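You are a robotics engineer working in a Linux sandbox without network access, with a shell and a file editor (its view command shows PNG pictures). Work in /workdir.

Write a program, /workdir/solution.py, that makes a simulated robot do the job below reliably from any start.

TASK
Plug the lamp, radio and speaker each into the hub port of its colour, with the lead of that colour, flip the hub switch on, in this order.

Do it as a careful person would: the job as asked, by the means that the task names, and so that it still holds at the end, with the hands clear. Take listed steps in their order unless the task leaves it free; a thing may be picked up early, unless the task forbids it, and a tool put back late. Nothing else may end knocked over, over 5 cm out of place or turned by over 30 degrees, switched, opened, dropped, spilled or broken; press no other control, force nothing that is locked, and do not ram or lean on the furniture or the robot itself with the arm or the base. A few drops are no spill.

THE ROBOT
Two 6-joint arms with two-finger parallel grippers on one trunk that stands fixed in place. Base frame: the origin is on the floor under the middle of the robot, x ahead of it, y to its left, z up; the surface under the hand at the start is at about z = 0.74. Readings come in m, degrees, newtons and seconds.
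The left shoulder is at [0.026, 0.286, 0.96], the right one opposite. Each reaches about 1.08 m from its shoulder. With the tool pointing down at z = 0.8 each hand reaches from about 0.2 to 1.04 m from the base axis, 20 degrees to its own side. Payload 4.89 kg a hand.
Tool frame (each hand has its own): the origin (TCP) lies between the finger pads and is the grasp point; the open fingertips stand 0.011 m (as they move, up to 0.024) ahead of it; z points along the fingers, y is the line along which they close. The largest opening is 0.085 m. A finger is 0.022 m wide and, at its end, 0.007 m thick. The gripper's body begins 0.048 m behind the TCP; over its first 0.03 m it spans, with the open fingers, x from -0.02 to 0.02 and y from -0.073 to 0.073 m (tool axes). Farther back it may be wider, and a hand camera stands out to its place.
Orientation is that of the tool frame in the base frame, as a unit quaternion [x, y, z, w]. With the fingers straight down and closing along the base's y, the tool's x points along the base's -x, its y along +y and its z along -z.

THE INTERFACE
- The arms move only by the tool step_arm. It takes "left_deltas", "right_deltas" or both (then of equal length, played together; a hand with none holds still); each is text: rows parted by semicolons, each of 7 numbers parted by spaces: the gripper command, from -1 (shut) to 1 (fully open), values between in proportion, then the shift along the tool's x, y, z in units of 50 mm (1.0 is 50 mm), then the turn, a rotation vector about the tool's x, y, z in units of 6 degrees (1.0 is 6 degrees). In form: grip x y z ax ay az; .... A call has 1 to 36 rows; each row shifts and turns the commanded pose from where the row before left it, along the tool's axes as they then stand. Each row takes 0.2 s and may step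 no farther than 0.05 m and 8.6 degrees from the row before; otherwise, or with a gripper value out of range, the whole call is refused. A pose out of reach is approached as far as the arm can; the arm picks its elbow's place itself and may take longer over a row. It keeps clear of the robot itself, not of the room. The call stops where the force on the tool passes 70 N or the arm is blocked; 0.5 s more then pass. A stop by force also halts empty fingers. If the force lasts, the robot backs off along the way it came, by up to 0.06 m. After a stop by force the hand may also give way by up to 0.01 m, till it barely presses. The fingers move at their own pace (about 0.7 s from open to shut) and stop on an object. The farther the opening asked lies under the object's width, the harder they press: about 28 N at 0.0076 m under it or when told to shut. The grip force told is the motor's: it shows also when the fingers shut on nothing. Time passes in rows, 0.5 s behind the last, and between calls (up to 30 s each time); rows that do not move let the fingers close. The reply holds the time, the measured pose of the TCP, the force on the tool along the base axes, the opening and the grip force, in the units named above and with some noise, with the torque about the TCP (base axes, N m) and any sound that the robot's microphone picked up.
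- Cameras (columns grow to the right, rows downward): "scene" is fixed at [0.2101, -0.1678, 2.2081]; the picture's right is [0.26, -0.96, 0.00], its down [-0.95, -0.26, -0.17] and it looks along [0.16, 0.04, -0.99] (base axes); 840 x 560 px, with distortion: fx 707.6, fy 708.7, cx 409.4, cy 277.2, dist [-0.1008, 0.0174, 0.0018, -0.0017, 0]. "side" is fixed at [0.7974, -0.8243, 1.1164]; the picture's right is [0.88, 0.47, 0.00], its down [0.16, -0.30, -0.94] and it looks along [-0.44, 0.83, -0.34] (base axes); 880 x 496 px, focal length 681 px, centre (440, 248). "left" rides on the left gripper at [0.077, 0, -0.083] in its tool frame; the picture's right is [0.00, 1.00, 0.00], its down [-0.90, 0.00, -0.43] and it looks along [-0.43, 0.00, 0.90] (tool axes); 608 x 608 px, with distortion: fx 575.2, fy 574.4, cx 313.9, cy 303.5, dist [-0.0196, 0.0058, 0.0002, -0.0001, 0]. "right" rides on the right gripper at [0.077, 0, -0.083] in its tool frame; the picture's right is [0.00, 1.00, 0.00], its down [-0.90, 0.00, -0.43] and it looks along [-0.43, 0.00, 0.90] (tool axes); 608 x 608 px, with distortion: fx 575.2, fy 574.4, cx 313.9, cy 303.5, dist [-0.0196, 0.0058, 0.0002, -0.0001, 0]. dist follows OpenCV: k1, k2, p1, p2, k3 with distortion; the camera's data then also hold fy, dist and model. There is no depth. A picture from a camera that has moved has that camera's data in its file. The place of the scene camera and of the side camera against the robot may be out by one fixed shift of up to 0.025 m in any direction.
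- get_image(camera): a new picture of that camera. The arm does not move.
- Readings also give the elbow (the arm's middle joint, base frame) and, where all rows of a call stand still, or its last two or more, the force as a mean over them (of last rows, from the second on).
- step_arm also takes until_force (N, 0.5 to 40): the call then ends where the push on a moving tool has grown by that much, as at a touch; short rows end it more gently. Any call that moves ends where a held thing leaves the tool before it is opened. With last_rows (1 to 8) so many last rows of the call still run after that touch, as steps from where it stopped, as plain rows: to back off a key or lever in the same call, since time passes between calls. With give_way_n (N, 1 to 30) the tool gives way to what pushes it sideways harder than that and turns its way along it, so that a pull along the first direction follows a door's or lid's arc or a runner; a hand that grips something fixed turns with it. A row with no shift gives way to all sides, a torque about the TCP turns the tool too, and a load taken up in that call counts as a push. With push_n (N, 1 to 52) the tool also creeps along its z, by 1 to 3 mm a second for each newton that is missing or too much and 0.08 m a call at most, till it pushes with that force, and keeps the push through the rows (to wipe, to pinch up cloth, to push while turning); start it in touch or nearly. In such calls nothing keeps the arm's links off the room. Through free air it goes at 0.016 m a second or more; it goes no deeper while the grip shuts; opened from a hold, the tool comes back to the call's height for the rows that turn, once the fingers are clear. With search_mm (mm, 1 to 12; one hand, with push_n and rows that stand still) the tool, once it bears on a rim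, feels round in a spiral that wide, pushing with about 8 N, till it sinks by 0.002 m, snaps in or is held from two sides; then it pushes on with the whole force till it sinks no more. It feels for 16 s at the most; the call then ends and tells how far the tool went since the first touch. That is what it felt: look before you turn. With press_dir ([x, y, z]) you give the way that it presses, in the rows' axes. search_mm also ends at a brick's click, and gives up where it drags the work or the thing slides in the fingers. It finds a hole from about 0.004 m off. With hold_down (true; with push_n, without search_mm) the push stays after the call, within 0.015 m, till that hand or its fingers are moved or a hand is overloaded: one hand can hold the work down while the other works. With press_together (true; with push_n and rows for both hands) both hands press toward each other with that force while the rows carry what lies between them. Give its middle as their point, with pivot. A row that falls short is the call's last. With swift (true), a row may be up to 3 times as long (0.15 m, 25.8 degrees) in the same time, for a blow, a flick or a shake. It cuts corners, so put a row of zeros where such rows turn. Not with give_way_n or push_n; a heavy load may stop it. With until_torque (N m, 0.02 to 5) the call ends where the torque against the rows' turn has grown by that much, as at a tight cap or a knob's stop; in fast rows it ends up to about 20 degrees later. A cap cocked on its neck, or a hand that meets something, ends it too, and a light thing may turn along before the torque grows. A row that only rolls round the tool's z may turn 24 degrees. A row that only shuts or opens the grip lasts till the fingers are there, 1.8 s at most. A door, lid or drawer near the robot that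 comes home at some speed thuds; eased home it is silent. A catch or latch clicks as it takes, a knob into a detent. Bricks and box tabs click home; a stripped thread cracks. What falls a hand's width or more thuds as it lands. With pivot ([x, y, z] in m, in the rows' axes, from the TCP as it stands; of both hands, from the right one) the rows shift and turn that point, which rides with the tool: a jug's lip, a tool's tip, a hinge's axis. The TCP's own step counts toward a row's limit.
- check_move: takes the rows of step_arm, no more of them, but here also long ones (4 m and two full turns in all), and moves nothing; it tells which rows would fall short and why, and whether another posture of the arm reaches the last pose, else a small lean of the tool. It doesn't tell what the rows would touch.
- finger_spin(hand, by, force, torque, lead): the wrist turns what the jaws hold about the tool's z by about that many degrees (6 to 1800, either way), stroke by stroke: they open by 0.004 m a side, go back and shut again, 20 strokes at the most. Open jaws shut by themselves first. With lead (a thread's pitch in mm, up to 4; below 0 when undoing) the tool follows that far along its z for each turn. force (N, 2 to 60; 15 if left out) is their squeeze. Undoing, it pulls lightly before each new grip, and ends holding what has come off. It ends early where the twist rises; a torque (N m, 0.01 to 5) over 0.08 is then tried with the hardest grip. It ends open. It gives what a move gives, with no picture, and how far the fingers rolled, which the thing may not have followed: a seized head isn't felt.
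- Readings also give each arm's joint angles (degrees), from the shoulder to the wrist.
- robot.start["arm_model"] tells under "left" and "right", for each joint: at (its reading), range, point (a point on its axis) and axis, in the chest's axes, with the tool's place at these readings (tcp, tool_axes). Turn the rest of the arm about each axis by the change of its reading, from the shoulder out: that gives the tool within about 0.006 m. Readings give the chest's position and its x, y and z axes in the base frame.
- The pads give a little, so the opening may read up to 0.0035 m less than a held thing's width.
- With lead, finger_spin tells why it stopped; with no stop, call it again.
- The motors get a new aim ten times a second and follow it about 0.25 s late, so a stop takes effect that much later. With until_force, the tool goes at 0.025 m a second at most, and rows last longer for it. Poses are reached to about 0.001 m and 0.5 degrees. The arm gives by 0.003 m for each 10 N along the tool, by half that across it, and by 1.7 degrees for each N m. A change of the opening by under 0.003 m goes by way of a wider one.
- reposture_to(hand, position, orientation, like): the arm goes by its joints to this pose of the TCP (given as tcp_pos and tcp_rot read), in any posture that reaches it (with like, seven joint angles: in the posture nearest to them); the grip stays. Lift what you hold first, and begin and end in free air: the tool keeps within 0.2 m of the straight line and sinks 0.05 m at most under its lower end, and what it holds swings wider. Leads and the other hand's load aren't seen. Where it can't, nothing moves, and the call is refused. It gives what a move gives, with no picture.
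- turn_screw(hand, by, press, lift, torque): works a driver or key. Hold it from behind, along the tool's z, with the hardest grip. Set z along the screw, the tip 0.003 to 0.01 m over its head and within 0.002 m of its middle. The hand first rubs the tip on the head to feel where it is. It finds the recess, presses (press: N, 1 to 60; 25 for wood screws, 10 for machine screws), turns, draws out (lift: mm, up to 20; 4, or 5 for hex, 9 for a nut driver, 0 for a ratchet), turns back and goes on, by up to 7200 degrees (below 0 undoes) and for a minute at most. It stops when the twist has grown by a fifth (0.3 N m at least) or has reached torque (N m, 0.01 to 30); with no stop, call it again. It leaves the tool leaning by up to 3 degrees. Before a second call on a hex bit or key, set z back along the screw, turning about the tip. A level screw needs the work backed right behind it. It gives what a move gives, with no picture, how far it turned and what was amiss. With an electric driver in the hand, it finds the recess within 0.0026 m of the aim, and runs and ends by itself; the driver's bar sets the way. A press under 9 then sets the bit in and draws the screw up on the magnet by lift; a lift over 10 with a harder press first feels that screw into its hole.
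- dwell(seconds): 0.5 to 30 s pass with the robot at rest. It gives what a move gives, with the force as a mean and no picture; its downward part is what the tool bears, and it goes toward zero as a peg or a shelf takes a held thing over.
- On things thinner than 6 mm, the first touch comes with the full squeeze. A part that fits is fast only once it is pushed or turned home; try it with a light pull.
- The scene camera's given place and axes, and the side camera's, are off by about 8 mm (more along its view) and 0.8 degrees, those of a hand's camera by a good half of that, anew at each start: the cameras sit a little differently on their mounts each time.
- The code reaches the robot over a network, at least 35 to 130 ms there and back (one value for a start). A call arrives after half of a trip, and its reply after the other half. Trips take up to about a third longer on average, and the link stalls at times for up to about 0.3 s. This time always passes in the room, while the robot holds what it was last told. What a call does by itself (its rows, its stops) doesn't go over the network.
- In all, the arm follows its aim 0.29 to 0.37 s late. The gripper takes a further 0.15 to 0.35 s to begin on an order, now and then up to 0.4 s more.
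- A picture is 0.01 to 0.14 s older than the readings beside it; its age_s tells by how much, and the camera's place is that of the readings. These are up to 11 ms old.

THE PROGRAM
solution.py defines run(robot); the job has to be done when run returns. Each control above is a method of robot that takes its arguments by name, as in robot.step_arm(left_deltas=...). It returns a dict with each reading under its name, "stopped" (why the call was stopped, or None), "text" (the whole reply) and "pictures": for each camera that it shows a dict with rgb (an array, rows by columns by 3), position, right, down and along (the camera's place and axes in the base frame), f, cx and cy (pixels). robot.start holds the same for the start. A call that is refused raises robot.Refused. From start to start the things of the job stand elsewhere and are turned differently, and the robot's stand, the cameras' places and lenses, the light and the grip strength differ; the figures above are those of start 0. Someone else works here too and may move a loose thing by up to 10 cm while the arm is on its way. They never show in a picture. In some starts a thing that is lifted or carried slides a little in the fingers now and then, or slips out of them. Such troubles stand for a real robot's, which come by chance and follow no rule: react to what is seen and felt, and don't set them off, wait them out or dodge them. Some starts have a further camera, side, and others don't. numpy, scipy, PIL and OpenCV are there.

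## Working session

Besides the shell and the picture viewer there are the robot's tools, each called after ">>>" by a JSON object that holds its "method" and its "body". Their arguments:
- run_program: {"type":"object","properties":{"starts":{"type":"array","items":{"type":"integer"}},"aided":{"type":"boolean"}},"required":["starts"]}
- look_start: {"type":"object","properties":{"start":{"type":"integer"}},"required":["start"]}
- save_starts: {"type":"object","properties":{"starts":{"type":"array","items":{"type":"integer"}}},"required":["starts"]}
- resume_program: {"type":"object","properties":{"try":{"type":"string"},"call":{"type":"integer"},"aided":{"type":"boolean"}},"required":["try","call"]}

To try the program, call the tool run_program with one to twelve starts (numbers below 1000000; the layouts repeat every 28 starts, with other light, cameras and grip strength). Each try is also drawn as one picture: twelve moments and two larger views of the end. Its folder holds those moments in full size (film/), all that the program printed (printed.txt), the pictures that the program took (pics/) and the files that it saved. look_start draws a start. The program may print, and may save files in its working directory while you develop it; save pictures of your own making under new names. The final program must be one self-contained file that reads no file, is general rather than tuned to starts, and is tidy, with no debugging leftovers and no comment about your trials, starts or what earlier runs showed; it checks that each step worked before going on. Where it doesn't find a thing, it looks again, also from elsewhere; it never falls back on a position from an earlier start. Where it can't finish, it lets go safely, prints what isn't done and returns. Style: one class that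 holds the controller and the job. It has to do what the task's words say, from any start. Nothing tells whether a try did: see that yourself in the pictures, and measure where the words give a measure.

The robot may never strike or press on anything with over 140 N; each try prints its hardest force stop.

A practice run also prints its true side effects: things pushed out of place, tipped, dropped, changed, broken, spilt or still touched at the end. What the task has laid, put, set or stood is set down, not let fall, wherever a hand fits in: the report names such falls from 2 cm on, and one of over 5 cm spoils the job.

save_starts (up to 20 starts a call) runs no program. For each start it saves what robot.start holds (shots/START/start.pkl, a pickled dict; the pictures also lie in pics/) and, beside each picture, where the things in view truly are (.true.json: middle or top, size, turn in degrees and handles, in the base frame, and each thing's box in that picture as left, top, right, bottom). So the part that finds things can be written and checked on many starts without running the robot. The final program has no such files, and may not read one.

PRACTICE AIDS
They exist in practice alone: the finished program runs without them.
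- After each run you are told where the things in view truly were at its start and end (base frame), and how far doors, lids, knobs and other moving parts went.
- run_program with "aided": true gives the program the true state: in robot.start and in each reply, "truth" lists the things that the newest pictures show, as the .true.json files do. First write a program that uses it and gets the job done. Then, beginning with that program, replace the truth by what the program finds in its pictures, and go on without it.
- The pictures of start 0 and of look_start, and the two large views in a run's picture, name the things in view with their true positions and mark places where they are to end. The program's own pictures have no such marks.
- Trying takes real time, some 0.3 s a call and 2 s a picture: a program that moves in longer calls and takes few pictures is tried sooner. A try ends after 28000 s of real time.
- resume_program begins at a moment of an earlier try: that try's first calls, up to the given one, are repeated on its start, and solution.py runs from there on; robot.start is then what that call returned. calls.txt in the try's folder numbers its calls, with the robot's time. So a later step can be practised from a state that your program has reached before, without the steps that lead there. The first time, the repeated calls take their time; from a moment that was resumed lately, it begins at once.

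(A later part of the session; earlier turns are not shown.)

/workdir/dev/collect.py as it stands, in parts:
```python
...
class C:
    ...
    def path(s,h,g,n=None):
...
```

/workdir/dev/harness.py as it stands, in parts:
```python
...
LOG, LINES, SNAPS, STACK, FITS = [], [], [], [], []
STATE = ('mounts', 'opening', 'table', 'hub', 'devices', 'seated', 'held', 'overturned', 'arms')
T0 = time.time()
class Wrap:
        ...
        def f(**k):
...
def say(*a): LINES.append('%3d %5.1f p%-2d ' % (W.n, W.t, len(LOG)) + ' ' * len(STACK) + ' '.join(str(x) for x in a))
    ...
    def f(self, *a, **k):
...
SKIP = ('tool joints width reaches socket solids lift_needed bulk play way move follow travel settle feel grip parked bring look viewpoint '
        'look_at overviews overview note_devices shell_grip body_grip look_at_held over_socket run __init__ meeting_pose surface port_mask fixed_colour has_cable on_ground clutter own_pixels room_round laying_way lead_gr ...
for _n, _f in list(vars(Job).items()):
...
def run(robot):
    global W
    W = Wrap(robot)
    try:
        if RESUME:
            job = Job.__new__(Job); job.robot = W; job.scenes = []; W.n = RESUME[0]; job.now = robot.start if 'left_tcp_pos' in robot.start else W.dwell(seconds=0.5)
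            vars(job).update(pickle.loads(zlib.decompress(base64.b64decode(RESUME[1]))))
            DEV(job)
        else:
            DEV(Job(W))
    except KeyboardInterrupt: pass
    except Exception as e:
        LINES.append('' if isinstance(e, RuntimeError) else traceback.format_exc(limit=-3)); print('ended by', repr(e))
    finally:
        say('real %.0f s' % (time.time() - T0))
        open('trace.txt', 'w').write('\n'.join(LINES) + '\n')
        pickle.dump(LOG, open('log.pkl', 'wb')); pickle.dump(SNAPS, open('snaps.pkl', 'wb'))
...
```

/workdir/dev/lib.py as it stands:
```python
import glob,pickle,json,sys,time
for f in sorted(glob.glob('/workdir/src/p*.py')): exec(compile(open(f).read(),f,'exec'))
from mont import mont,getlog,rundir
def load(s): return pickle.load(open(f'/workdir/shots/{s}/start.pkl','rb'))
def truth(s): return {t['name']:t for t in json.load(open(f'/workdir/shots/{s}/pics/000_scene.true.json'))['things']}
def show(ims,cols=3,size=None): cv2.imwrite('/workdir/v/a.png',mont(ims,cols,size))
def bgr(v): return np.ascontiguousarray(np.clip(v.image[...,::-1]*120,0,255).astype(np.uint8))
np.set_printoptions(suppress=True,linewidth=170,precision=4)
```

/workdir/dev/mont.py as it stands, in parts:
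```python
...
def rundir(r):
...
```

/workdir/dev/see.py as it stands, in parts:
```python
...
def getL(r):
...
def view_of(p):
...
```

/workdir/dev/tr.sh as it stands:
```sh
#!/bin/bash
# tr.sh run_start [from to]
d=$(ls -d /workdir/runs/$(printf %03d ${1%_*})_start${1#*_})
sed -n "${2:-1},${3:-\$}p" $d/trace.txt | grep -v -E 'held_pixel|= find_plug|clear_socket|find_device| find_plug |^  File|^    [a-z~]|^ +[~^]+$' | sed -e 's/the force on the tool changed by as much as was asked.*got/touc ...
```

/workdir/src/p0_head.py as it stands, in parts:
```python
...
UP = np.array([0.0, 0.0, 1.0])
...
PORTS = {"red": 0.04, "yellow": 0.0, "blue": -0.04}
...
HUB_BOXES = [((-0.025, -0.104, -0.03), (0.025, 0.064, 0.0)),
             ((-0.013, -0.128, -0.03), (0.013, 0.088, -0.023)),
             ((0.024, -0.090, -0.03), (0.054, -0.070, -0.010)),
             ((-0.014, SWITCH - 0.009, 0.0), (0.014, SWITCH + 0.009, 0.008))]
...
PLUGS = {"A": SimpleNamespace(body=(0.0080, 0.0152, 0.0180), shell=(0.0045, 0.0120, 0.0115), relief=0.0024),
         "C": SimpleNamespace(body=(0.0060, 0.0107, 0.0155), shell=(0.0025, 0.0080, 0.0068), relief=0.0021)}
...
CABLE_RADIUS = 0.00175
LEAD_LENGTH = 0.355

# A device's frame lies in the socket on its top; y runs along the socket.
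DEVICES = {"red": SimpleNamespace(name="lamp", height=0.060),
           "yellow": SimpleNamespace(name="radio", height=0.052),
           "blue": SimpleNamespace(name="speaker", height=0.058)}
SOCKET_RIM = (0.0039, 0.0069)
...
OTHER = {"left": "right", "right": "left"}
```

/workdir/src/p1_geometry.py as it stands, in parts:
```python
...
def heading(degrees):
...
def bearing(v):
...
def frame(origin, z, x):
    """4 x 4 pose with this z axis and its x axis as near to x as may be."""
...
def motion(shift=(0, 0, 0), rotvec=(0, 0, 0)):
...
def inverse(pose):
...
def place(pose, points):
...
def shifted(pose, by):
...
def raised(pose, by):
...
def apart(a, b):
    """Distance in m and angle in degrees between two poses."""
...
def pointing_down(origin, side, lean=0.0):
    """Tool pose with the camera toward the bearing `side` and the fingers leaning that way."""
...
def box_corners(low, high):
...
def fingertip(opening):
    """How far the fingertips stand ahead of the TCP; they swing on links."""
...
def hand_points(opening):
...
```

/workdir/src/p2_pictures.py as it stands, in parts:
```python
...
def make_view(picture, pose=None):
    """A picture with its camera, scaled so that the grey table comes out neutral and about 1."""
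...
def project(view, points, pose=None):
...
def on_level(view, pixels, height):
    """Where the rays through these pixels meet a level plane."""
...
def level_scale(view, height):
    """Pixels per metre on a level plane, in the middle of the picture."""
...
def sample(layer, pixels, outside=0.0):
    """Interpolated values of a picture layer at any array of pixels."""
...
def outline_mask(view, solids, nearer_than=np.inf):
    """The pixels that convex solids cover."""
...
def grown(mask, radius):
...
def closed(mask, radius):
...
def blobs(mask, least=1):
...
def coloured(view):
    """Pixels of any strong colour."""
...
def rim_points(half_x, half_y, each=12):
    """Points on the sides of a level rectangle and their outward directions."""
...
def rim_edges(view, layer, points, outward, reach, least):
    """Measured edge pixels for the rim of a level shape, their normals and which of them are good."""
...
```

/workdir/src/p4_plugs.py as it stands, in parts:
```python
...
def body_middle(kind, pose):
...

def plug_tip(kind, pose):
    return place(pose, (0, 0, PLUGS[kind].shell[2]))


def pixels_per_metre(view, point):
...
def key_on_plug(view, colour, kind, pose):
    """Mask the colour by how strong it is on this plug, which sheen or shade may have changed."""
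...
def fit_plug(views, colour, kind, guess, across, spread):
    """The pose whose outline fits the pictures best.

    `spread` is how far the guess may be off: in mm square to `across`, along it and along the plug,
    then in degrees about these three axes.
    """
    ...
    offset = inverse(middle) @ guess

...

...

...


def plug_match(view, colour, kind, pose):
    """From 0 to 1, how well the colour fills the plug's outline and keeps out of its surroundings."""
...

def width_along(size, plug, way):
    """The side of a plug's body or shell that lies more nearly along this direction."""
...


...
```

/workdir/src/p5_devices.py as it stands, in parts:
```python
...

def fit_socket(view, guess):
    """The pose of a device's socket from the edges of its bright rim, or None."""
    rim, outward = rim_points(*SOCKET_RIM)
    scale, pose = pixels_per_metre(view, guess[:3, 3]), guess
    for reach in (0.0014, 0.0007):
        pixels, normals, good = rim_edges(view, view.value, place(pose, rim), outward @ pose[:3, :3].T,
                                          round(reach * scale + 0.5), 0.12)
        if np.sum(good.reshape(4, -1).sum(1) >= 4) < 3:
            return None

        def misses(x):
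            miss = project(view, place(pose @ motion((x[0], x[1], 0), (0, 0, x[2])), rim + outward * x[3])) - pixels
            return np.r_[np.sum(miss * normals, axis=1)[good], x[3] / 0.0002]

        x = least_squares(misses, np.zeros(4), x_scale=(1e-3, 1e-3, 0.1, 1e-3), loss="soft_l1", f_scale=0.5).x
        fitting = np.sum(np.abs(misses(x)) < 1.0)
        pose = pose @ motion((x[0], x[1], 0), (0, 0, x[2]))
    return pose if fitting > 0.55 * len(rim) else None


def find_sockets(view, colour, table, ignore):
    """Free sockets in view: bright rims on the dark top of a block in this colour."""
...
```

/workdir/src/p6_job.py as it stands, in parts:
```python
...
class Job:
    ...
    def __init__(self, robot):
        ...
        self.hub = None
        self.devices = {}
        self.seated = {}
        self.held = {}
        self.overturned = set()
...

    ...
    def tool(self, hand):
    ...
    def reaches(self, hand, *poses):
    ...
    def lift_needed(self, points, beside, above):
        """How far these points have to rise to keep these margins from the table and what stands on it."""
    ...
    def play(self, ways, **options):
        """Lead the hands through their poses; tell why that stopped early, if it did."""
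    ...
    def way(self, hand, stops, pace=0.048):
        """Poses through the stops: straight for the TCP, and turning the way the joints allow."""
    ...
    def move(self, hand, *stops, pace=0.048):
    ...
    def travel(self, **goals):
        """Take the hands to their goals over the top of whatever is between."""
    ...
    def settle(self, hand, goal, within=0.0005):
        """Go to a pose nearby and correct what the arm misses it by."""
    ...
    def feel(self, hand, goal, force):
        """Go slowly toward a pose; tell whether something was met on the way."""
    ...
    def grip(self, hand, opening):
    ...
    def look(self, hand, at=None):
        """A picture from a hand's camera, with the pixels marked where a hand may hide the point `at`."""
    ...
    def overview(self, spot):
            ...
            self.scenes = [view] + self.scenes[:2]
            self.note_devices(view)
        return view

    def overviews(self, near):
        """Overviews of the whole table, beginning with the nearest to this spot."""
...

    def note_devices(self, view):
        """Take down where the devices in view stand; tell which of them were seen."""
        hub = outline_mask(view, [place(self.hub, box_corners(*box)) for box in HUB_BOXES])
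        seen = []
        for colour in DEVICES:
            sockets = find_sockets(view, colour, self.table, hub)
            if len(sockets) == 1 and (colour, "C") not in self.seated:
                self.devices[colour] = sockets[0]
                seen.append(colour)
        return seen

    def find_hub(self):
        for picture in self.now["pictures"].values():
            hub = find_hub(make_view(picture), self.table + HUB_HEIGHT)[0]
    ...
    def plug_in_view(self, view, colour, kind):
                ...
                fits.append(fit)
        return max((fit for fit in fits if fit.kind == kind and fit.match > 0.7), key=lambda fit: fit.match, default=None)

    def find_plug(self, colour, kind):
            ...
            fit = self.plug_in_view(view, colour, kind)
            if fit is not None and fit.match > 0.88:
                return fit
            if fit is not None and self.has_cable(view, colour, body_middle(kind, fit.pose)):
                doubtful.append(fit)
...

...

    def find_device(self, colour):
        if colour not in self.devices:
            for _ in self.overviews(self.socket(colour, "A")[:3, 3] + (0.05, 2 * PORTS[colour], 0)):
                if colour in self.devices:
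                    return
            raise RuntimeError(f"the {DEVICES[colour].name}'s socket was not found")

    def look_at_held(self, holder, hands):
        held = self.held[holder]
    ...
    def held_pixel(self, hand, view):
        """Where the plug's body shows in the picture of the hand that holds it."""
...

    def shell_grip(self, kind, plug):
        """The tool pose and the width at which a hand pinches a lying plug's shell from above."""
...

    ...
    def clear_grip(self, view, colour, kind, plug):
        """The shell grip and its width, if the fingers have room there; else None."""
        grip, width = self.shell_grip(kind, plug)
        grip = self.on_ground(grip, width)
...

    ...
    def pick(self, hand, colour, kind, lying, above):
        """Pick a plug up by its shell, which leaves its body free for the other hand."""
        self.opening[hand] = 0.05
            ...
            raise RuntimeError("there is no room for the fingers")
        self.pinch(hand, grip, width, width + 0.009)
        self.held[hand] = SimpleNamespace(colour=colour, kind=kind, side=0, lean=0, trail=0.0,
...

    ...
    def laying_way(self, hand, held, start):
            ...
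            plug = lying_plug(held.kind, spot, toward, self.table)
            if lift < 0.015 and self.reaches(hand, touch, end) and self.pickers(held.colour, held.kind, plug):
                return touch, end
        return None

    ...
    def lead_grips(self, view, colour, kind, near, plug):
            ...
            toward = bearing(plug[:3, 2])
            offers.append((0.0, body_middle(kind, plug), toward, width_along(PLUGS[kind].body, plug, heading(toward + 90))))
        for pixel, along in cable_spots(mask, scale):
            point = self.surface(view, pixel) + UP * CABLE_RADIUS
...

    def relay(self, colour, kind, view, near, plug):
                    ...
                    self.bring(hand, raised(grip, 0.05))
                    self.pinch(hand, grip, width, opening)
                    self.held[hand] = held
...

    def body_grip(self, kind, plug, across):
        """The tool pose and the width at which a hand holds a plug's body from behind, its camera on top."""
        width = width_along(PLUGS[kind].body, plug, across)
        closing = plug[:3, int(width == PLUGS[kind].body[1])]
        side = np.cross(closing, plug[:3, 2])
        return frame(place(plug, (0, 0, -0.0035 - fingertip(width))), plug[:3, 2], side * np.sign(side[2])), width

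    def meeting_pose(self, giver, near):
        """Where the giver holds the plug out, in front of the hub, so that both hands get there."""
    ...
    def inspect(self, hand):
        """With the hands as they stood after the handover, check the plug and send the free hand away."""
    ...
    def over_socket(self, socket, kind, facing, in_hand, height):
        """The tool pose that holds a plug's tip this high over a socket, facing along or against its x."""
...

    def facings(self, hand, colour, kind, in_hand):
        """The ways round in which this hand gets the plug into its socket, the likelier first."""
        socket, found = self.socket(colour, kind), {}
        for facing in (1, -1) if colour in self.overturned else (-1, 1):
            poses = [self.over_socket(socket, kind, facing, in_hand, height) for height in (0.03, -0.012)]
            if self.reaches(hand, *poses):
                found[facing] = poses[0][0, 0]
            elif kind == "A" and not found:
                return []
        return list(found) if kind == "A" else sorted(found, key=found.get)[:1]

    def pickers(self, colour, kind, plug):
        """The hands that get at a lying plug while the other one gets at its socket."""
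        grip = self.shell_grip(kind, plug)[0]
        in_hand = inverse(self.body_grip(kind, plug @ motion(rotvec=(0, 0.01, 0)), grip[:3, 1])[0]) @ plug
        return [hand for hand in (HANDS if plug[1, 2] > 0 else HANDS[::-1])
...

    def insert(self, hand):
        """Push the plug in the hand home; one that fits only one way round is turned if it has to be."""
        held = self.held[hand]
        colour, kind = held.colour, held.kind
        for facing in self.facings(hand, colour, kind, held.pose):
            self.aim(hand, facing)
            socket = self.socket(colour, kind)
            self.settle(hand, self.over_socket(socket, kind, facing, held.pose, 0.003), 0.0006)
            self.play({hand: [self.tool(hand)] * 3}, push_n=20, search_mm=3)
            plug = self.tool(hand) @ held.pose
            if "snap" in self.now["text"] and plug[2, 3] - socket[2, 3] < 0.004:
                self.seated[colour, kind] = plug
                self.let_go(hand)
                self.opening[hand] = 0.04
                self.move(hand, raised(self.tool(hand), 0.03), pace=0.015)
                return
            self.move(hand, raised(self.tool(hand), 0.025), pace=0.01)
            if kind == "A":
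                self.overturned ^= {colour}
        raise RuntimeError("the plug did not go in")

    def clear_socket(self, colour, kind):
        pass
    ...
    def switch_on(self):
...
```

View /workdir/v/a.png

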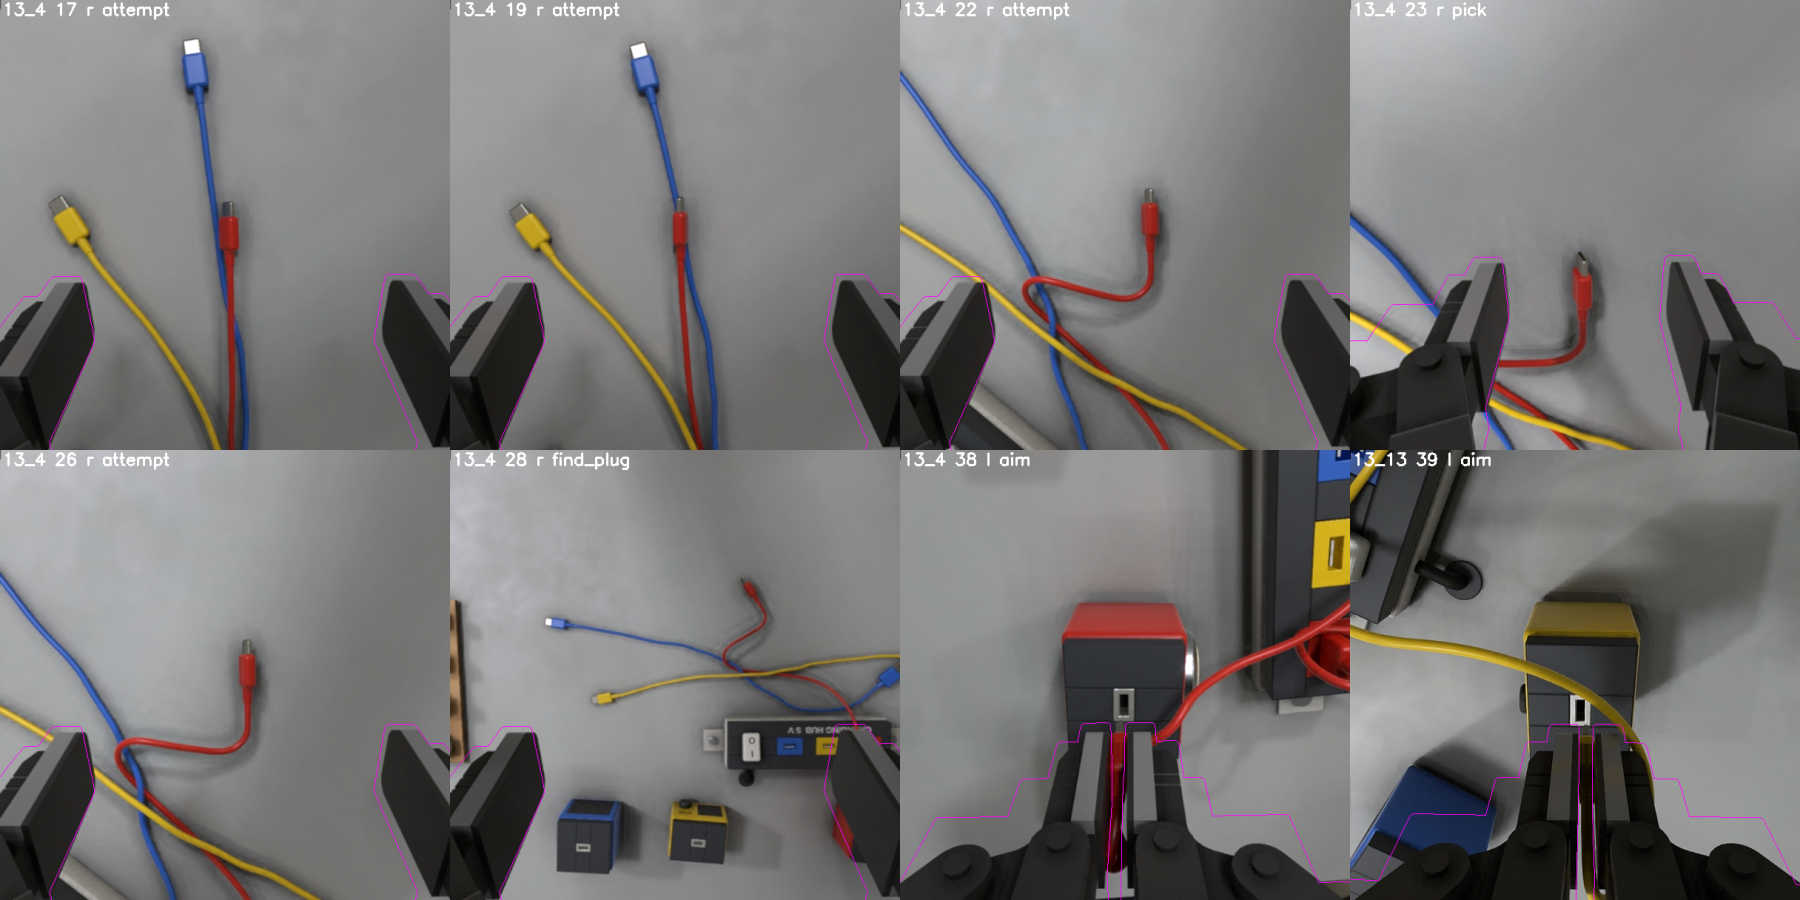

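```bash
cd /workdir && cat > dev/x_lift.py <<'E'
def DEV(job):
    job.opening['right'] = 0.0
    t = job.tool('right')
    for side, lean in product((bearing(t[:3, 0]) + 180, bearing(t[:3, 0]) + 150, bearing(t[:3, 0]) + 210, 270, 300), (65, 55, 45)):
        pose = pointing_down(np.zeros(3), side + 180, lean)
        pose = shifted(pose, place(t, (-0.012, 0, -0.02)) - place(pose @ job.mounts['left'], (0, 0, 0.25)))
        if job.reaches('left', pose) and job.lift_needed(place(pose, hand_points(0.085)), 0.02, 0.02) <= 0: break
    say(side, lean)
    def both():
        job.look('right'); W.dwell(seconds=0.5); say(W.last['right_contact_force'], W.last['right_gripper_width'], W.last['right_finger_force'])
    both()
    for h in (0.02, 0.05, 0.07, 0.09, 0.11):
        job.play({'right': job.way('right', [raised(t, h)], 0.02)}); both()
E
python3 dev/mk.py 13_4 90 dev/x_lift.py
cat > /tmp/a.py <<'E'
import sys; sys.path.insert(0,'/workdir/dev')
from see import *
for r,i,colour in (('13_4',38,'red'),('13_13',39,'yellow'),('13_0',42,'yellow')):
    v=view_of(getL(r)[i]); table=0.74; sn=pickle.loads(pickle.load(open(rundir(r)+'/snaps.pkl','rb'))[-1][3])
    height = table + DEVICES[colour].height
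    scale = level_scale(v, height)
    around = cv2.morphologyEx(v.value, cv2.MORPH_OPEN, np.ones((int(0.013 * scale) | 1,) * 2, np.uint8))
    bright = (v.value > 1.5 * around + 0.08) & (v.saturation < 0.35) & (around < 0.62) & ~v.blind
    print(r,scale,short if 0 else '')
    for blob in blobs(closed(bright, max(1, 0.0005 * scale)), 30e-6 * scale ** 2):
        hull = cv2.convexHull(np.argwhere(blob)[:, ::-1].astype(np.int32))[:, 0]
        middle, size, turned = cv2.minAreaRect(on_level(v, hull, height)[:, :2].astype(np.float32))
        pose = frame(np.array([*middle, height]), UP, heading(turned + 90 * (size[0] > size[1])))
        top = project(v, place(pose, rim_points(0.012, 0.016)[0]))
        dark = sample(v.value, top, 1.0) < 0.7 * np.median(v.value[blob])
        print(np.round(middle,4),np.round(size,4),dark.mean(),np.median(v.value[blob]),np.median(around[blob]))
    d=sn['devices'].get(colour); f=fit_socket(v,d); print(d[:3,3], None if f is None else (f[:3,3],apart(f,d)))
E
python3 /tmp/a.py
```

```text
/workdir/runs/013_start4 (90, 'attempt', '[red C]')
13_4 3694.6185491958195 
[0.783  0.0642] [0.0649 0.0042] 0.1875 0.5264245 0.23061067
[0.807  0.0985] [0.0118 0.0056] 0.6875 1.2547697 0.4849061
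[0.8339 0.1149] [0.0184 0.0079] 0.7708333333333334 0.7834177 0.2608739
[0.8496 0.2062] [0.0189 0.0065] 0.6875 0.9241673 0.12708707
[0.8327 0.1113 0.7997] (array([0.8336, 0.1126, 0.7997]), (np.float64(0.0015767916963080506), np.float64(1.0304022376053492)))
13_13 3702.678404372461 
[0.6666 0.0611] [0.0162 0.0549] 0.3541666666666667 0.48653203 0.19465226
[0.681  0.0659] [0.0036 0.0541] 0.3125 0.5061289 0.16935708
[0.6642 0.0473] [0.0063 0.0166] 0.3125 0.6328219 0.032373227
[0.688  0.0645] [0.0076 0.0049] 0.3541666666666667 0.5481404 0.24162732
[0.6888 0.0515] [0.0103 0.0094] 0.2708333333333333 0.6694015 0.14399748
[0.7559 0.0294] [0.0096 0.0187] 1.0 1.2174203 0.21797314
[ 0.7889 -0.0334] [0.0058 0.0675] 0.9583333333333334 1.072248 0.052744843
[ 0.6965 -0.0702] [0.0414 0.0076] 0.3958333333333333 1.193038 0.5192
[ 0.7117 -0.0877] [0.0071 0.0209] 0.625 0.61925125 0.18524052
[0.7554 0.0333 0.7919] None
13_0 3565.624515966301 
[ 0.6808 -0.018 ] [0.0405 0.0035] 0.22916666666666666 0.5063772 0.17375173
[ 0.667  -0.0284] [0.0092 0.0201] 0.22916666666666666 0.50459486 0.22012018
[ 0.6718 -0.0219] [0.008  0.0044] 0.25 0.49977338 0.23795855
[ 0.6713 -0.051 ] [0.0128 0.0405] 0.1875 0.56423056 0.18975781
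[ 0.688  -0.0337] [0.005  0.0123] 0.3333333333333333 0.49116346 0.22548963
[ 0.6808 -0.0502] [0.0154 0.0034] 0.16666666666666666 0.48616615 0.19381212
[ 0.6883 -0.046 ] [0.0097 0.0086] 0.4583333333333333 0.8566464 0.23049602
[ 0.7542 -0.0468] [0.0082 0.0155] 0.9583333333333334 1.171934 0.23721504
[ 0.7884 -0.1048] [0.0014 0.0452] 0.9166666666666666 0.9474257 0.039941568
[ 0.7877 -0.1159] [0.0054 0.0495] 0.9375 1.0247221 0.06548184
[ 0.7117 -0.1732] [0.0119 0.0142] 0.6666666666666666 0.51263934 0.13067558
[ 0.7507 -0.0507  0.7919] None
```

>>> {"method": "resume_program", "body": {"try": "013_start4", "call": 103}}

```text
start 4: the program ran to its end; ended at 171 s after 17 calls; force stops 0; side effects: none; picture: runs/015_start4/film.png
truly, at the start (base frame, m): short red lead middle [0.673, 0.044, 0.743]; red lead usb-a plug middle [0.724, 0.232, 0.744], turned 165.0 degrees; red lead usb-c plug middle [0.623, -0.141, 0.743], turned -12.0 degrees; short yellow lead middle [0.664, 0.026, 0.744]; yellow lead usb-a plug middle [0.653, 0.22, 0.744], turned -175.0 degrees; yellow lead usb-c plug middle [0.698, -0.162, 0.743], turned 11.0 degrees; short blue lead middle [0.666, -0.033, 0.742]; blue lead usb-a plug middle [0.702, 0.152, 0.747], turned -175.0 degrees; blue lead usb-c plug middle [0.619, -0.217, 0.743], turned -12.0 degrees; hub switch middle [0.745, -0.01, 0.772], turned to -12.0 degrees (shut -12.0, open 12.0); green cell middle [0.613, -0.36, 0.761], turned -90.0 degrees; green cell middle [0.658, -0.36, 0.761], turned 90.0 degrees; red lamp middle [0.831, 0.113, 0.77], turned -97.0 degrees; green cell middle [0.703, -0.36, 0.761], turned 90.0 degrees; cell rest middle [0.68, -0.36, 0.75], turned -90.0 degrees; green cell middle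 [0.748, -0.36, 0.761], turned -90.0 degrees
truly, at the end (base frame, m): short red lead middle [0.695, 0.044, 0.762]; red lead usb-a plug middle [0.745, 0.11, 0.777], turned -90.0 degrees; red lead usb-c plug middle [0.604, -0.02, 0.745], turned 129.0 degrees; short yellow lead middle [0.672, 0.027, 0.744]; yellow lead usb-a plug middle [0.653, 0.221, 0.744], turned -176.0 degrees; yellow lead usb-c plug middle [0.698, -0.163, 0.743], turned 11.0 degrees; short blue lead middle [0.671, -0.028, 0.743]; blue lead usb-a plug middle [0.674, 0.145, 0.744], turned -140.0 degrees; blue lead usb-c plug middle [0.614, -0.207, 0.743], turned -8.0 degrees; hub switch middle [0.745, -0.01, 0.772], turned to -12.0 degrees (shut -12.0, open 12.0); yellow radio middle [0.834, -0.064, 0.766], turned -95.0 degrees; red lamp middle [0.831, 0.113, 0.77], turned -97.0 degrees; blue speaker middle [0.839, -0.178, 0.769], turned -93.0 degrees; green cell middle [0.613, -0.36, 0.761], turned -90.0 degrees; green cell middle [0.658, -0.36, 0.761], turned 90.0 degrees; cell rest middle [0.68, -0.36, 0.75], turned -90.0 degrees
truly, parts that move: hub switch turns from -12 (shut) to 12 (open) degrees: -12 at the start, -12 to -12 on the way, -12 at the end
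```

```bash
cd /workdir && dev/tr.sh 15_4; cat > /tmp/a.py <<'E'
import sys; sys.path.insert(0,'/workdir/dev')
from see import *
L=getL('15_4'); ims=[bgr(view_of(p))[300:608,170:470] for p in L]
L=getL('13_4'); ims.append(bgr(view_of(L[38]))[270:424,90:240].repeat(2,0).repeat(2,1))
L=getL('13_13'); ims.append(bgr(view_of(L[39]))[270:424,230:380].repeat(2,0).repeat(2,1))
show(ims,4,420)
E
python3 /tmp/a.py
```

```text
 90   0.0 p0  42.09056481634383 65
 92 159.3 p1  [-0.6, 0.0, 0.3] 0.0 19.6
 95 161.7 p2  [-0.3, 0.3, 0.7] 0.0 19.4
 98 164.1 p3  [0.5, 0.1, -0.5] 0.0 19.6
101 166.4 p4  [0.2, 0.6, -0.3] 0.0 19.2
104 168.6 p5  [0.4, -0.9, -0.3] 0.0 20.0
107 170.9 p6  [0.0, 0.3, 0.0] 0.0 19.5
107 170.9 p6  real 242 s
```

View /workdir/v/a.png

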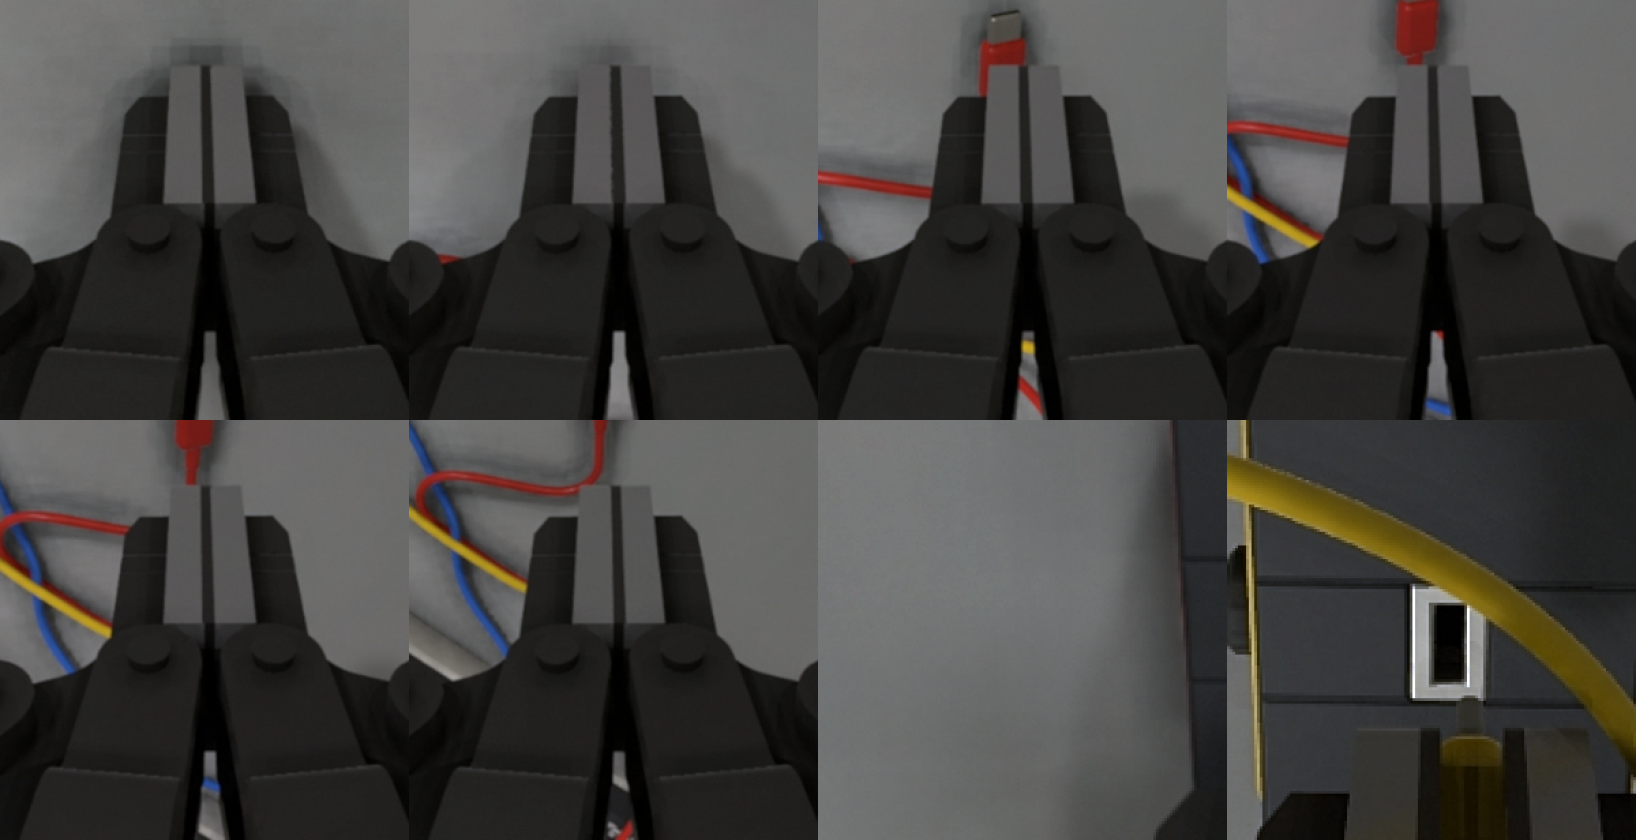

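```bash
cd /workdir && ls shots | wc -l && cat > /tmp/a.py <<'E'
import sys; sys.path.insert(0,'/workdir/dev')
from lib import *
s=load(0)['pictures']
ims=[]
for c in ('scene','side'):
    v=make_view(s[c]); im=bgr(v)
    for x in np.arange(0.5,1.11,0.1):
        for y in np.arange(-0.8,0.31,0.1):
            if place(inverse(v.pose),(x,y,0.74))[2]<0.1: continue
            p=project(v,np.array([x,y,0.74])).astype(int); cv2.circle(im,tuple(p.tolist()),2,(0,0,255),-1)
            if round(x*10)%2==0: cv2.putText(im,'%d,%d'%(round(x*10),round(y*10)),tuple(p.tolist()),0,0.33,(255,0,0),1)
    ims.append(im)
ims[0]=cv2.resize(ims[0][0:300,250:840],None,fx=1.6,fy=1.6)
show(ims,1)
E
python3 /tmp/a.py
```

```text
28
```

View /workdir/v/a.png

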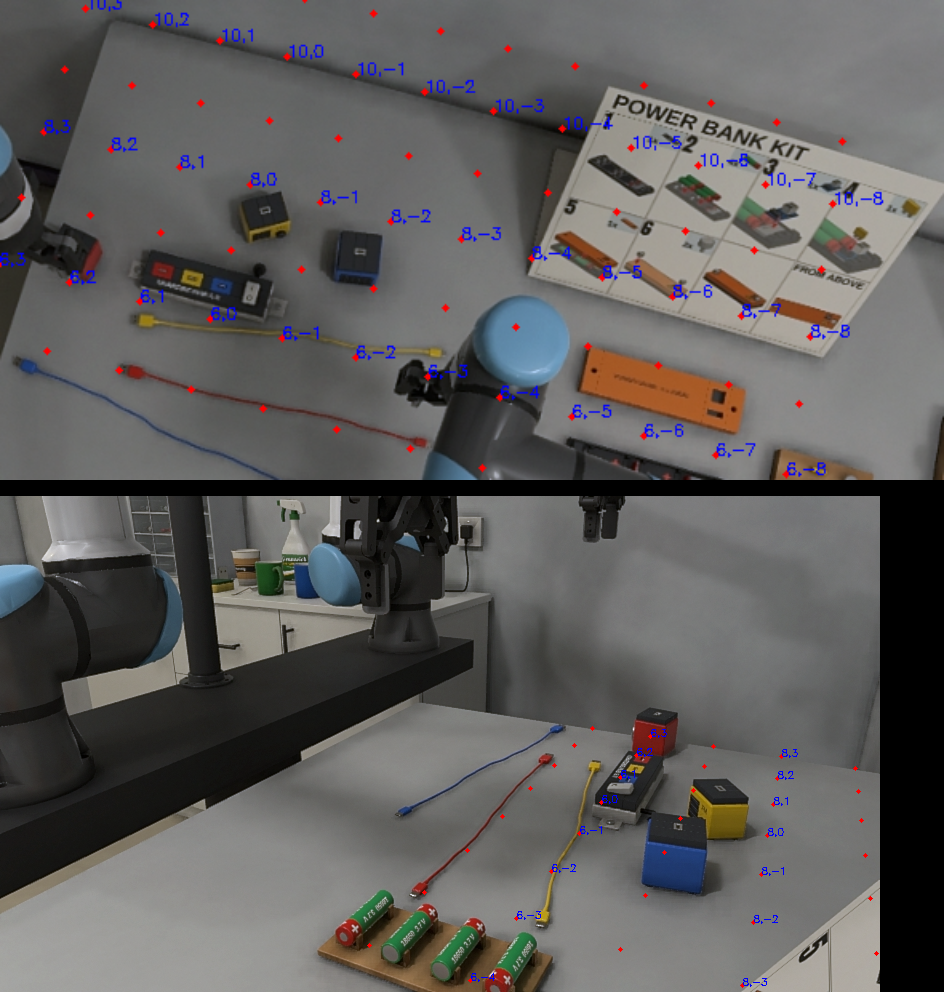

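```bash
cd /workdir && cp -r src /tmp/src_013 && cat > /tmp/ed.py <<'E'
import re
def sub(f, a, b, n=1):
    s = open('/workdir/src/' + f).read()
    assert s.count(a) >= 1 and (n == 0 or s.count(a) == n), (f, s.count(a), a)
    open('/workdir/src/' + f, 'w').write(s.replace(a, b))
def fn(f, name, new):
    """replace a whole function or method"""
    s = open('/workdir/src/' + f).read()
    m = re.search(r'^( *)def %s\(' % name, s, re.M); assert m, name
    ind = m.group(1)
    e = re.compile(r'^ {0,%d}(?=\S)' % len(ind), re.M).search(s, s.index('\n', m.end()) + 1)
    end = e.start() if e else len(s)
    gap = s[m.start():end]; gap = gap[len(gap.rstrip('\n')):]
    open('/workdir/src/' + f, 'w').write(s[:m.start()] + (new.strip('\n') + gap if new.strip() else '') + s[end:])
E
cp /tmp/ed.py dev/ed.py && cat > /tmp/e1.py <<'E'
import sys; sys.path.insert(0,'/workdir/dev')
from ed import *
fn('p5_devices.py','fit_socket','''
def fit_socket(view, guess):
    """The pose of a device's socket from the edges of its bright rim, of which cables may hide some, or None."""
    rim, outward = rim_points(*SOCKET_RIM)
    scale, pose, cables = pixels_per_metre(view, guess[:3, 3]), guess, grown(coloured(view), 3)
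    for reach in (0.0025, 0.001, 0.0007):
        pixels, normals, good = rim_edges(view, view.value, place(pose, rim), outward @ pose[:3, :3].T,
                                          round(reach * scale + 0.5), 0.12)
        good &= sample(cables, pixels) < 0.5
        if np.sum(good.reshape(4, -1).sum(1) >= 3) < 3:
            return None

        def misses(x):
            miss = project(view, place(pose @ motion((x[0], x[1], 0), (0, 0, x[2])), rim + outward * x[3])) - pixels
            return np.r_[np.sum(miss * normals, axis=1)[good], x[3] / 0.0002]

        x = least_squares(misses, np.zeros(4), x_scale=(1e-3, 1e-3, 0.1, 1e-3), loss="soft_l1", f_scale=0.5).x
        fitting = np.sum(np.abs(misses(x)) < 1.0)
        pose = pose @ motion((x[0], x[1], 0), (0, 0, x[2]))
    return pose if fitting > max(0.4 * len(rim), 0.75 * good.sum()) else None
''')
J='p6_job.py'
sub(J,'''        self.devices = {}
''','''        self.devices = {}
        self.strayed = set(DEVICES)
''')
fn(J,'note_devices','''
    def note_devices(self, view):
        """Take down where the devices in view stand; tell which of them were seen."""
        hub = outline_mask(view, [place(self.hub, box_corners(*box)) for box in HUB_BOXES])
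        seen = set()
        for colour in DEVICES:
            sockets = [] if (colour, "C") in self.seated else find_sockets(view, colour, self.table, hub)
            if len(sockets) == 1:
                self.devices[colour] = sockets[0]
                seen.add(colour)
        self.strayed -= seen
        return seen
''')
fn(J,'find_device','''
    def find_device(self, colour):
        if colour in self.strayed:
            for _ in self.overviews(self.socket(colour, "A")[:3, 3] + (0.05, 2 * PORTS[colour], 0)):
                if colour not in self.strayed:
                    return
            raise RuntimeError(f"the {DEVICES[colour].name}'s socket was not found")
''')
sub(J,'''            if fit is not None and fit.match > 0.88:
                return fit
''','''            if fit is not None and fit.match > 0.88 and fit.level == self.table:
                return fit
''')
sub(J,'''        return max((fit for fit in fits if fit.kind == kind and fit.match > 0.7), key=lambda fit: fit.match, default=None)
''','''        fits = [fit for fit in fits if fit.kind == kind and fit.match > 0.7]
        return max(fits, key=lambda fit: fit.match - 0.05 * (fit.level > self.table), default=None)
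''')
fn(J,'shell_grip','''
    def front_grip(self, kind, plug):
        """The tool pose and the width at which a hand pinches the front of a lying plug from above.

        That is its shell, unless it is on edge: so thin a shell would be squeezed out of the pads.
        """
        toward = bearing(plug[:3, 2])
        on_edge = not is_across(plug, heading(toward + 90))
        width = PLUGS[kind].body[0] if on_edge else PLUGS[kind].shell[1]
        origin = plug[:3, 3] + heading(toward) * (0.0065 if on_edge else 0.012)
        origin[2] = place(plug, (0, 0, 0.004))[2] - 0.0045 + fingertip(width)
        return pointing_down(origin, toward), width
''')
sub(J,'self.shell_grip','self.front_grip',0)
sub(J,'"""The shell grip and its width','"""The front grip and its width')
sub(J,'"""Pick a plug up by its shell, which leaves its body free','"""Pick a plug up by its front, which leaves its body free')
fn('p4_plugs.py','width_along','''
def is_across(plug, way):
    """Whether a plug's width, rather than its thickness, lies along this direction."""
    return bool(abs(plug[:3, 1] @ way) > abs(plug[:3, 0] @ way))
''')
fn('p4_plugs.py','plug_tip','')
sub(J,'''            offers.append((0.0, body_middle(kind, plug), toward, width_along(PLUGS[kind].body, plug, heading(toward + 90))))
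''','''            width = PLUGS[kind].body[is_across(plug, heading(toward + 90))]
            offers.append((0.0, body_middle(kind, plug), toward, width))
''')
fn(J,'body_grip','''
    def body_grip(self, kind, plug, across):
        """The tool pose and the width at which a hand holds a plug's body from behind, its camera on top."""
        flat = is_across(plug, across)
        width, side = PLUGS[kind].body[flat], np.cross(plug[:3, int(flat)], plug[:3, 2])
        origin = place(plug, (0, 0, -(0.0035 if flat else 0.007) - fingertip(width)))
        return frame(origin, plug[:3, 2], side * np.sign(side[2])), width
''')
fn(J,'pinch','''
    def pinch(self, hand, grip, opening, least, most):
        """Come down on something and shut the fingers on it; its width has to turn out within these limits."""
        self.grip(hand, opening)
        self.settle(hand, raised(grip, 0.009), 0.0007)
        self.feel(hand, grip, 4)
        if self.tool(hand)[2, 3] > grip[2, 3] + 0.002:
            raise RuntimeError("the fingers met something on the way down")
        self.grip(hand, 0.0)
        if not least < self.width(hand) < most:
            raise RuntimeError("the fingers did not shut on it")
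''')
sub(J,'self.pinch(hand, grip, width, width + 0.009)','self.pinch(hand, grip, width + 0.009, width - 0.002, width + 0.0025)')
sub(J,'self.pinch(hand, grip, width, opening)','self.pinch(hand, grip, opening, 0.0008, width + 0.0025)')
sub(J,'''            if lift < 0.015 and self.reaches(hand, touch, end) and self.pickers(held.colour, held.kind, plug):
''','''            if lift < 0.015 and self.reaches(hand, touch, end) and \\
                    all(self.pickers(held.colour, held.kind, shifted(plug, (0.025, y, 0))) for y in (-0.025, 0.025)):
''')
fn(J,'facings','''
    def facings(self, hand, colour, kind, in_hand):
        """The ways round in which this hand gets the plug into its socket, the better first.

        The cable leaves the fingers on the side away from the camera; at a device, that should face the hub.
        """
        socket, found = self.socket(colour, kind), {}
        for facing in (1, -1) if colour in self.overturned else (-1, 1):
            poses = [self.over_socket(socket, kind, facing, in_hand, height) for height in (0.035, -0.012)]
            if self.reaches(hand, *poses, poses[0] @ motion((0.04, 0, -0.02))):
                found[facing] = poses[0][:3, 0] @ (self.socket(colour, "A") - socket)[:3, 3]
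            elif kind == "A" and not found:
                return []
        return list(found) if kind == "A" else sorted(found, key=found.get)
''')
fn(J,'aim','''
    def sees_socket(self, view, colour):
        """Measure a device's socket anew, where it was or else anywhere in view."""
        socket = fit_socket(view, self.devices[colour])
        if socket is not None:
            self.devices[colour] = socket
        return socket is not None or colour in self.note_devices(view)

    def aim(self, hand, facing):
        """Hold the plug over its socket and check that neither has moved; tell whether the socket was seen."""
        held = self.held[hand]
        colour, kind = held.colour, held.kind
        for _ in range(3):
            self.travel(**{hand: self.over_socket(self.socket(colour, kind), kind, facing, held.pose, 0.03)})
            view = self.look_at_held(hand, [hand])[0]
            if kind == "C" and not self.sees_socket(view, colour):
                return False
            if np.linalg.norm(self.held_pixel(hand, view) - held.seen) < 9:
                return True
            self.travel(**{hand: held.showing[hand]})
            self.opening[OTHER[hand]] = 0.045
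            self.travel(**{OTHER[hand]: held.showing[OTHER[hand]] @ motion((0, 0, -0.01))})
            self.inspect(hand)
        raise RuntimeError("the plug keeps sliding in the fingers")

    def withdraw(self, hand):
        """Let go of a seated plug and leave sideways, since the cable may lie over the top of a pad."""
        held, tool = self.held.pop(hand), self.tool(hand)
        self.grip(hand, self.width(hand) + 0.012)
        for aside in (0.03, 0.04, 0.05):
            self.move(hand, tool @ motion((aside, 0, -0.004)), tool @ motion((aside + 0.005, 0, -0.03)), pace=0.012)
            if held.kind == "A" or self.is_home(self.look(hand), held.colour, held.kind):
                self.move(hand, raised(self.tool(hand), 0.05), pace=0.02)
                return
            self.move(hand, tool @ motion((aside, 0, 0)), pace=0.012)
            self.grip(hand, self.opening[hand] + 0.012)
        raise RuntimeError("the cable clings to the hand")

    def is_home(self, view, colour, kind):
        plug = self.seated[colour, kind]
        key_on_plug(view, colour, kind, plug)
        plug = fit_plug([view], colour, kind, plug, plug[:3, 1], (1.5, 1.5, 0.5, 3, 3, 3))
        return plug_match(view, colour, kind, plug) > 0.6
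''')
fn(J,'insert','''
    def insert(self, hand):
        """Push the plug in the hand home, and try it the other way round if it does not go."""
        held = self.held[hand]
        colour, kind = held.colour, held.kind
        for facing in self.facings(hand, colour, kind, held.pose):
            if not self.aim(hand, facing):
                continue
            socket = self.socket(colour, kind)
            self.settle(hand, self.over_socket(socket, kind, facing, held.pose, 0.003), 0.0006)
            self.play({hand: [self.tool(hand)] * 3}, push_n=20, search_mm=3)
            plug = self.tool(hand) @ held.pose
            if "snap" in self.now["text"] and plug[2, 3] - socket[2, 3] < 0.004:
                self.seated[colour, kind] = frame(socket[:3, 3] + UP * 0.0005, -UP, socket[:3, 0])
                return self.withdraw(hand)
            self.move(hand, raised(self.tool(hand), 0.025), pace=0.01)
            if kind == "A":
                self.overturned ^= {colour}
        if kind == "C":
            self.strayed.add(colour)
        raise RuntimeError("the plug did not go in")
''')
sub('p0_head.py','LEAD_LENGTH = 0.355\n','')
E
python3 /tmp/e1.py && sed -i "s/'overturned', 'arms')/'overturned', 'arms', 'strayed')/; s/shell_grip body_grip/front_grip body_grip/; s/job.scenes = \[\];/job.scenes = []; job.strayed = set();/" dev/harness.py && python3 dev/lint.py; cat > /tmp/a.py <<'E'
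import sys; sys.path.insert(0,'/workdir/dev')
from see import *
for r,i,colour in (('13_4',38,'red'),('13_13',39,'yellow'),('13_0',42,'yellow'),('13_0',23,'red')):
    p=getL(r)[i]; v=view_of(p); sn=pickle.loads(pickle.load(open(rundir(r)+'/snaps.pkl','rb'))[-1][3])
    d=sn['devices'].get(colour); f=fit_socket(v,d); print(d[:3,3], None if f is None else (f[:3,3],apart(f,d)), [t['centre'] for n,t in p['truth'].items() if DEVICES[colour].name in n])
E
python3 /tmp/a.py
cat > dev/x_hook.py <<'E'
def DEV(job):
    job.opening['left'] = 0.0
    s = job.devices['red']; job.devices['red'] = s = frame(place(job.tool('left'), (0, 0, 0.0267)) * [1, 1, 0] + [0, 0, s[2, 3]], UP, s[:3, 0])
    job.held['left'] = SimpleNamespace(colour='red', kind='C')
    job.seated['red', 'C'] = frame(s[:3, 3] + UP * 0.0005, -UP, s[:3, 0])
    job.withdraw('left'); job.look('left')
    job.switch_on()
E
python3 dev/mk.py 13_0 53 dev/x_hook.py
```

```text
unused local clear_socket kind
unused local clear_socket colour
unused ['LEAD_LENGTH', 'plug_tip']
lines 1382 long [496, 794, 821, 863, 932, 964, 968, 1099, 1140, 1309]
[0.8327 0.1113 0.7997] (array([0.8336, 0.1126, 0.7997]), (np.float64(0.0015768338026507245), np.float64(1.0148640013286936))) [[0.831, 0.113, 0.77]]
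[0.7554 0.0333 0.7919] (array([0.7538, 0.0313, 0.7919]), (np.float64(0.002507016208765067), np.float64(0.14126279249542126))) [[0.751, 0.03, 0.766]]
[ 0.7507 -0.0507  0.7919] None [[0.751, -0.051, 0.766]]
[0.6384 0.1778 0.7999] (array([0.6384, 0.1778, 0.7999]), (np.float64(1.4541714492977084e-07), np.float64(0.0026150110692020802))) [[0.636, 0.179, 0.77]]
/workdir/runs/013_start0 (53, 'attempt', '[red C]')
```

>>> {"method": "resume_program", "body": {"try": "013_start0", "call": 86}}

```text
start 0: the program ran to its end; ended at 147 s after 13 calls; force stops 0; side effects: none; picture: runs/016_start0/film.png
truly, at the start (base frame, m): short red lead middle [0.514, -0.132, 0.742]; red lead usb-a plug middle [0.509, 0.063, 0.744], turned -179.0 degrees; red lead usb-c plug middle [0.518, -0.324, 0.743], turned 1.0 degrees; short yellow lead middle [0.61, -0.125, 0.742]; yellow lead usb-a plug middle [0.58, 0.069, 0.744], turned -171.0 degrees; yellow lead usb-c plug middle [0.64, -0.314, 0.743], turned 9.0 degrees; short blue lead middle [0.448, 0.008, 0.742]; blue lead usb-a plug middle [0.48, 0.201, 0.744], turned 171.0 degrees; blue lead usb-c plug middle [0.417, -0.181, 0.743], turned -9.0 degrees; hub switch middle [0.645, -0.06, 0.772], turned to -12.0 degrees (shut -12.0, open 12.0); green cell middle [0.513, -0.41, 0.761], turned -90.0 degrees; green cell middle [0.558, -0.41, 0.761], turned 90.0 degrees; green cell middle [0.603, -0.41, 0.761], turned 90.0 degrees; red lamp middle [0.636, 0.179, 0.77], turned -100.0 degrees; cell rest middle [0.58, -0.41, 0.75], turned -90.0 degrees; green cell middle [0.648, -0.41, 0.761], turned -90.0 degrees
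truly, at the end (base frame, m): short red lead middle [0.621, 0.097, 0.784]; red lead usb-a plug middle [0.645, 0.06, 0.777], turned -90.0 degrees; red lead usb-c plug middle [0.617, 0.178, 0.808], turned -101.0 degrees; short yellow lead middle [0.61, -0.125, 0.742]; yellow lead usb-a plug middle [0.58, 0.069, 0.744], turned -171.0 degrees; yellow lead usb-c plug middle [0.64, -0.314, 0.743], turned 9.0 degrees; short blue lead middle [0.448, 0.008, 0.742]; blue lead usb-a plug middle [0.48, 0.201, 0.744], turned 171.0 degrees; blue lead usb-c plug middle [0.417, -0.181, 0.743], turned -9.0 degrees; hub switch middle [0.645, -0.06, 0.772], turned to -12.0 degrees (shut -12.0, open 12.0); red lamp middle [0.614, 0.179, 0.77], turned -102.0 degrees; yellow radio middle [0.751, -0.051, 0.766], turned -59.0 degrees; green cell middle [0.513, -0.41, 0.761], turned -90.0 degrees; green cell middle [0.558, -0.41, 0.761], turned 90.0 degrees; green cell middle [0.603, -0.41, 0.761], turned 90.0 degrees; cell rest middle [0.58, -0.41, 0.75], turned -90.0 degrees
truly, parts that move: hub switch turns from -12 (shut) to 12 (open) degrees: -12 at the start, -12 to -12 on the way, -12 at the end
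ended by RuntimeError('the cable clings to the hand')
```

```bash
cd /workdir && dev/tr.sh 16_0; python3 dev/see.py 16_0 3 600
```

```text
 53   0.0 p0  withdraw left
 56 134.2 p1   is_home view red C
 56 134.2 p1   = is_home False
 60 138.7 p2   is_home view red C
 60 138.7 p2   = is_home False
 64 143.3 p3   is_home view red C
 64 143.3 p3   = is_home False
 66 146.5 p3  X withdraw the cable clings to the hand

 66 146.5 p3  real 43 s
```

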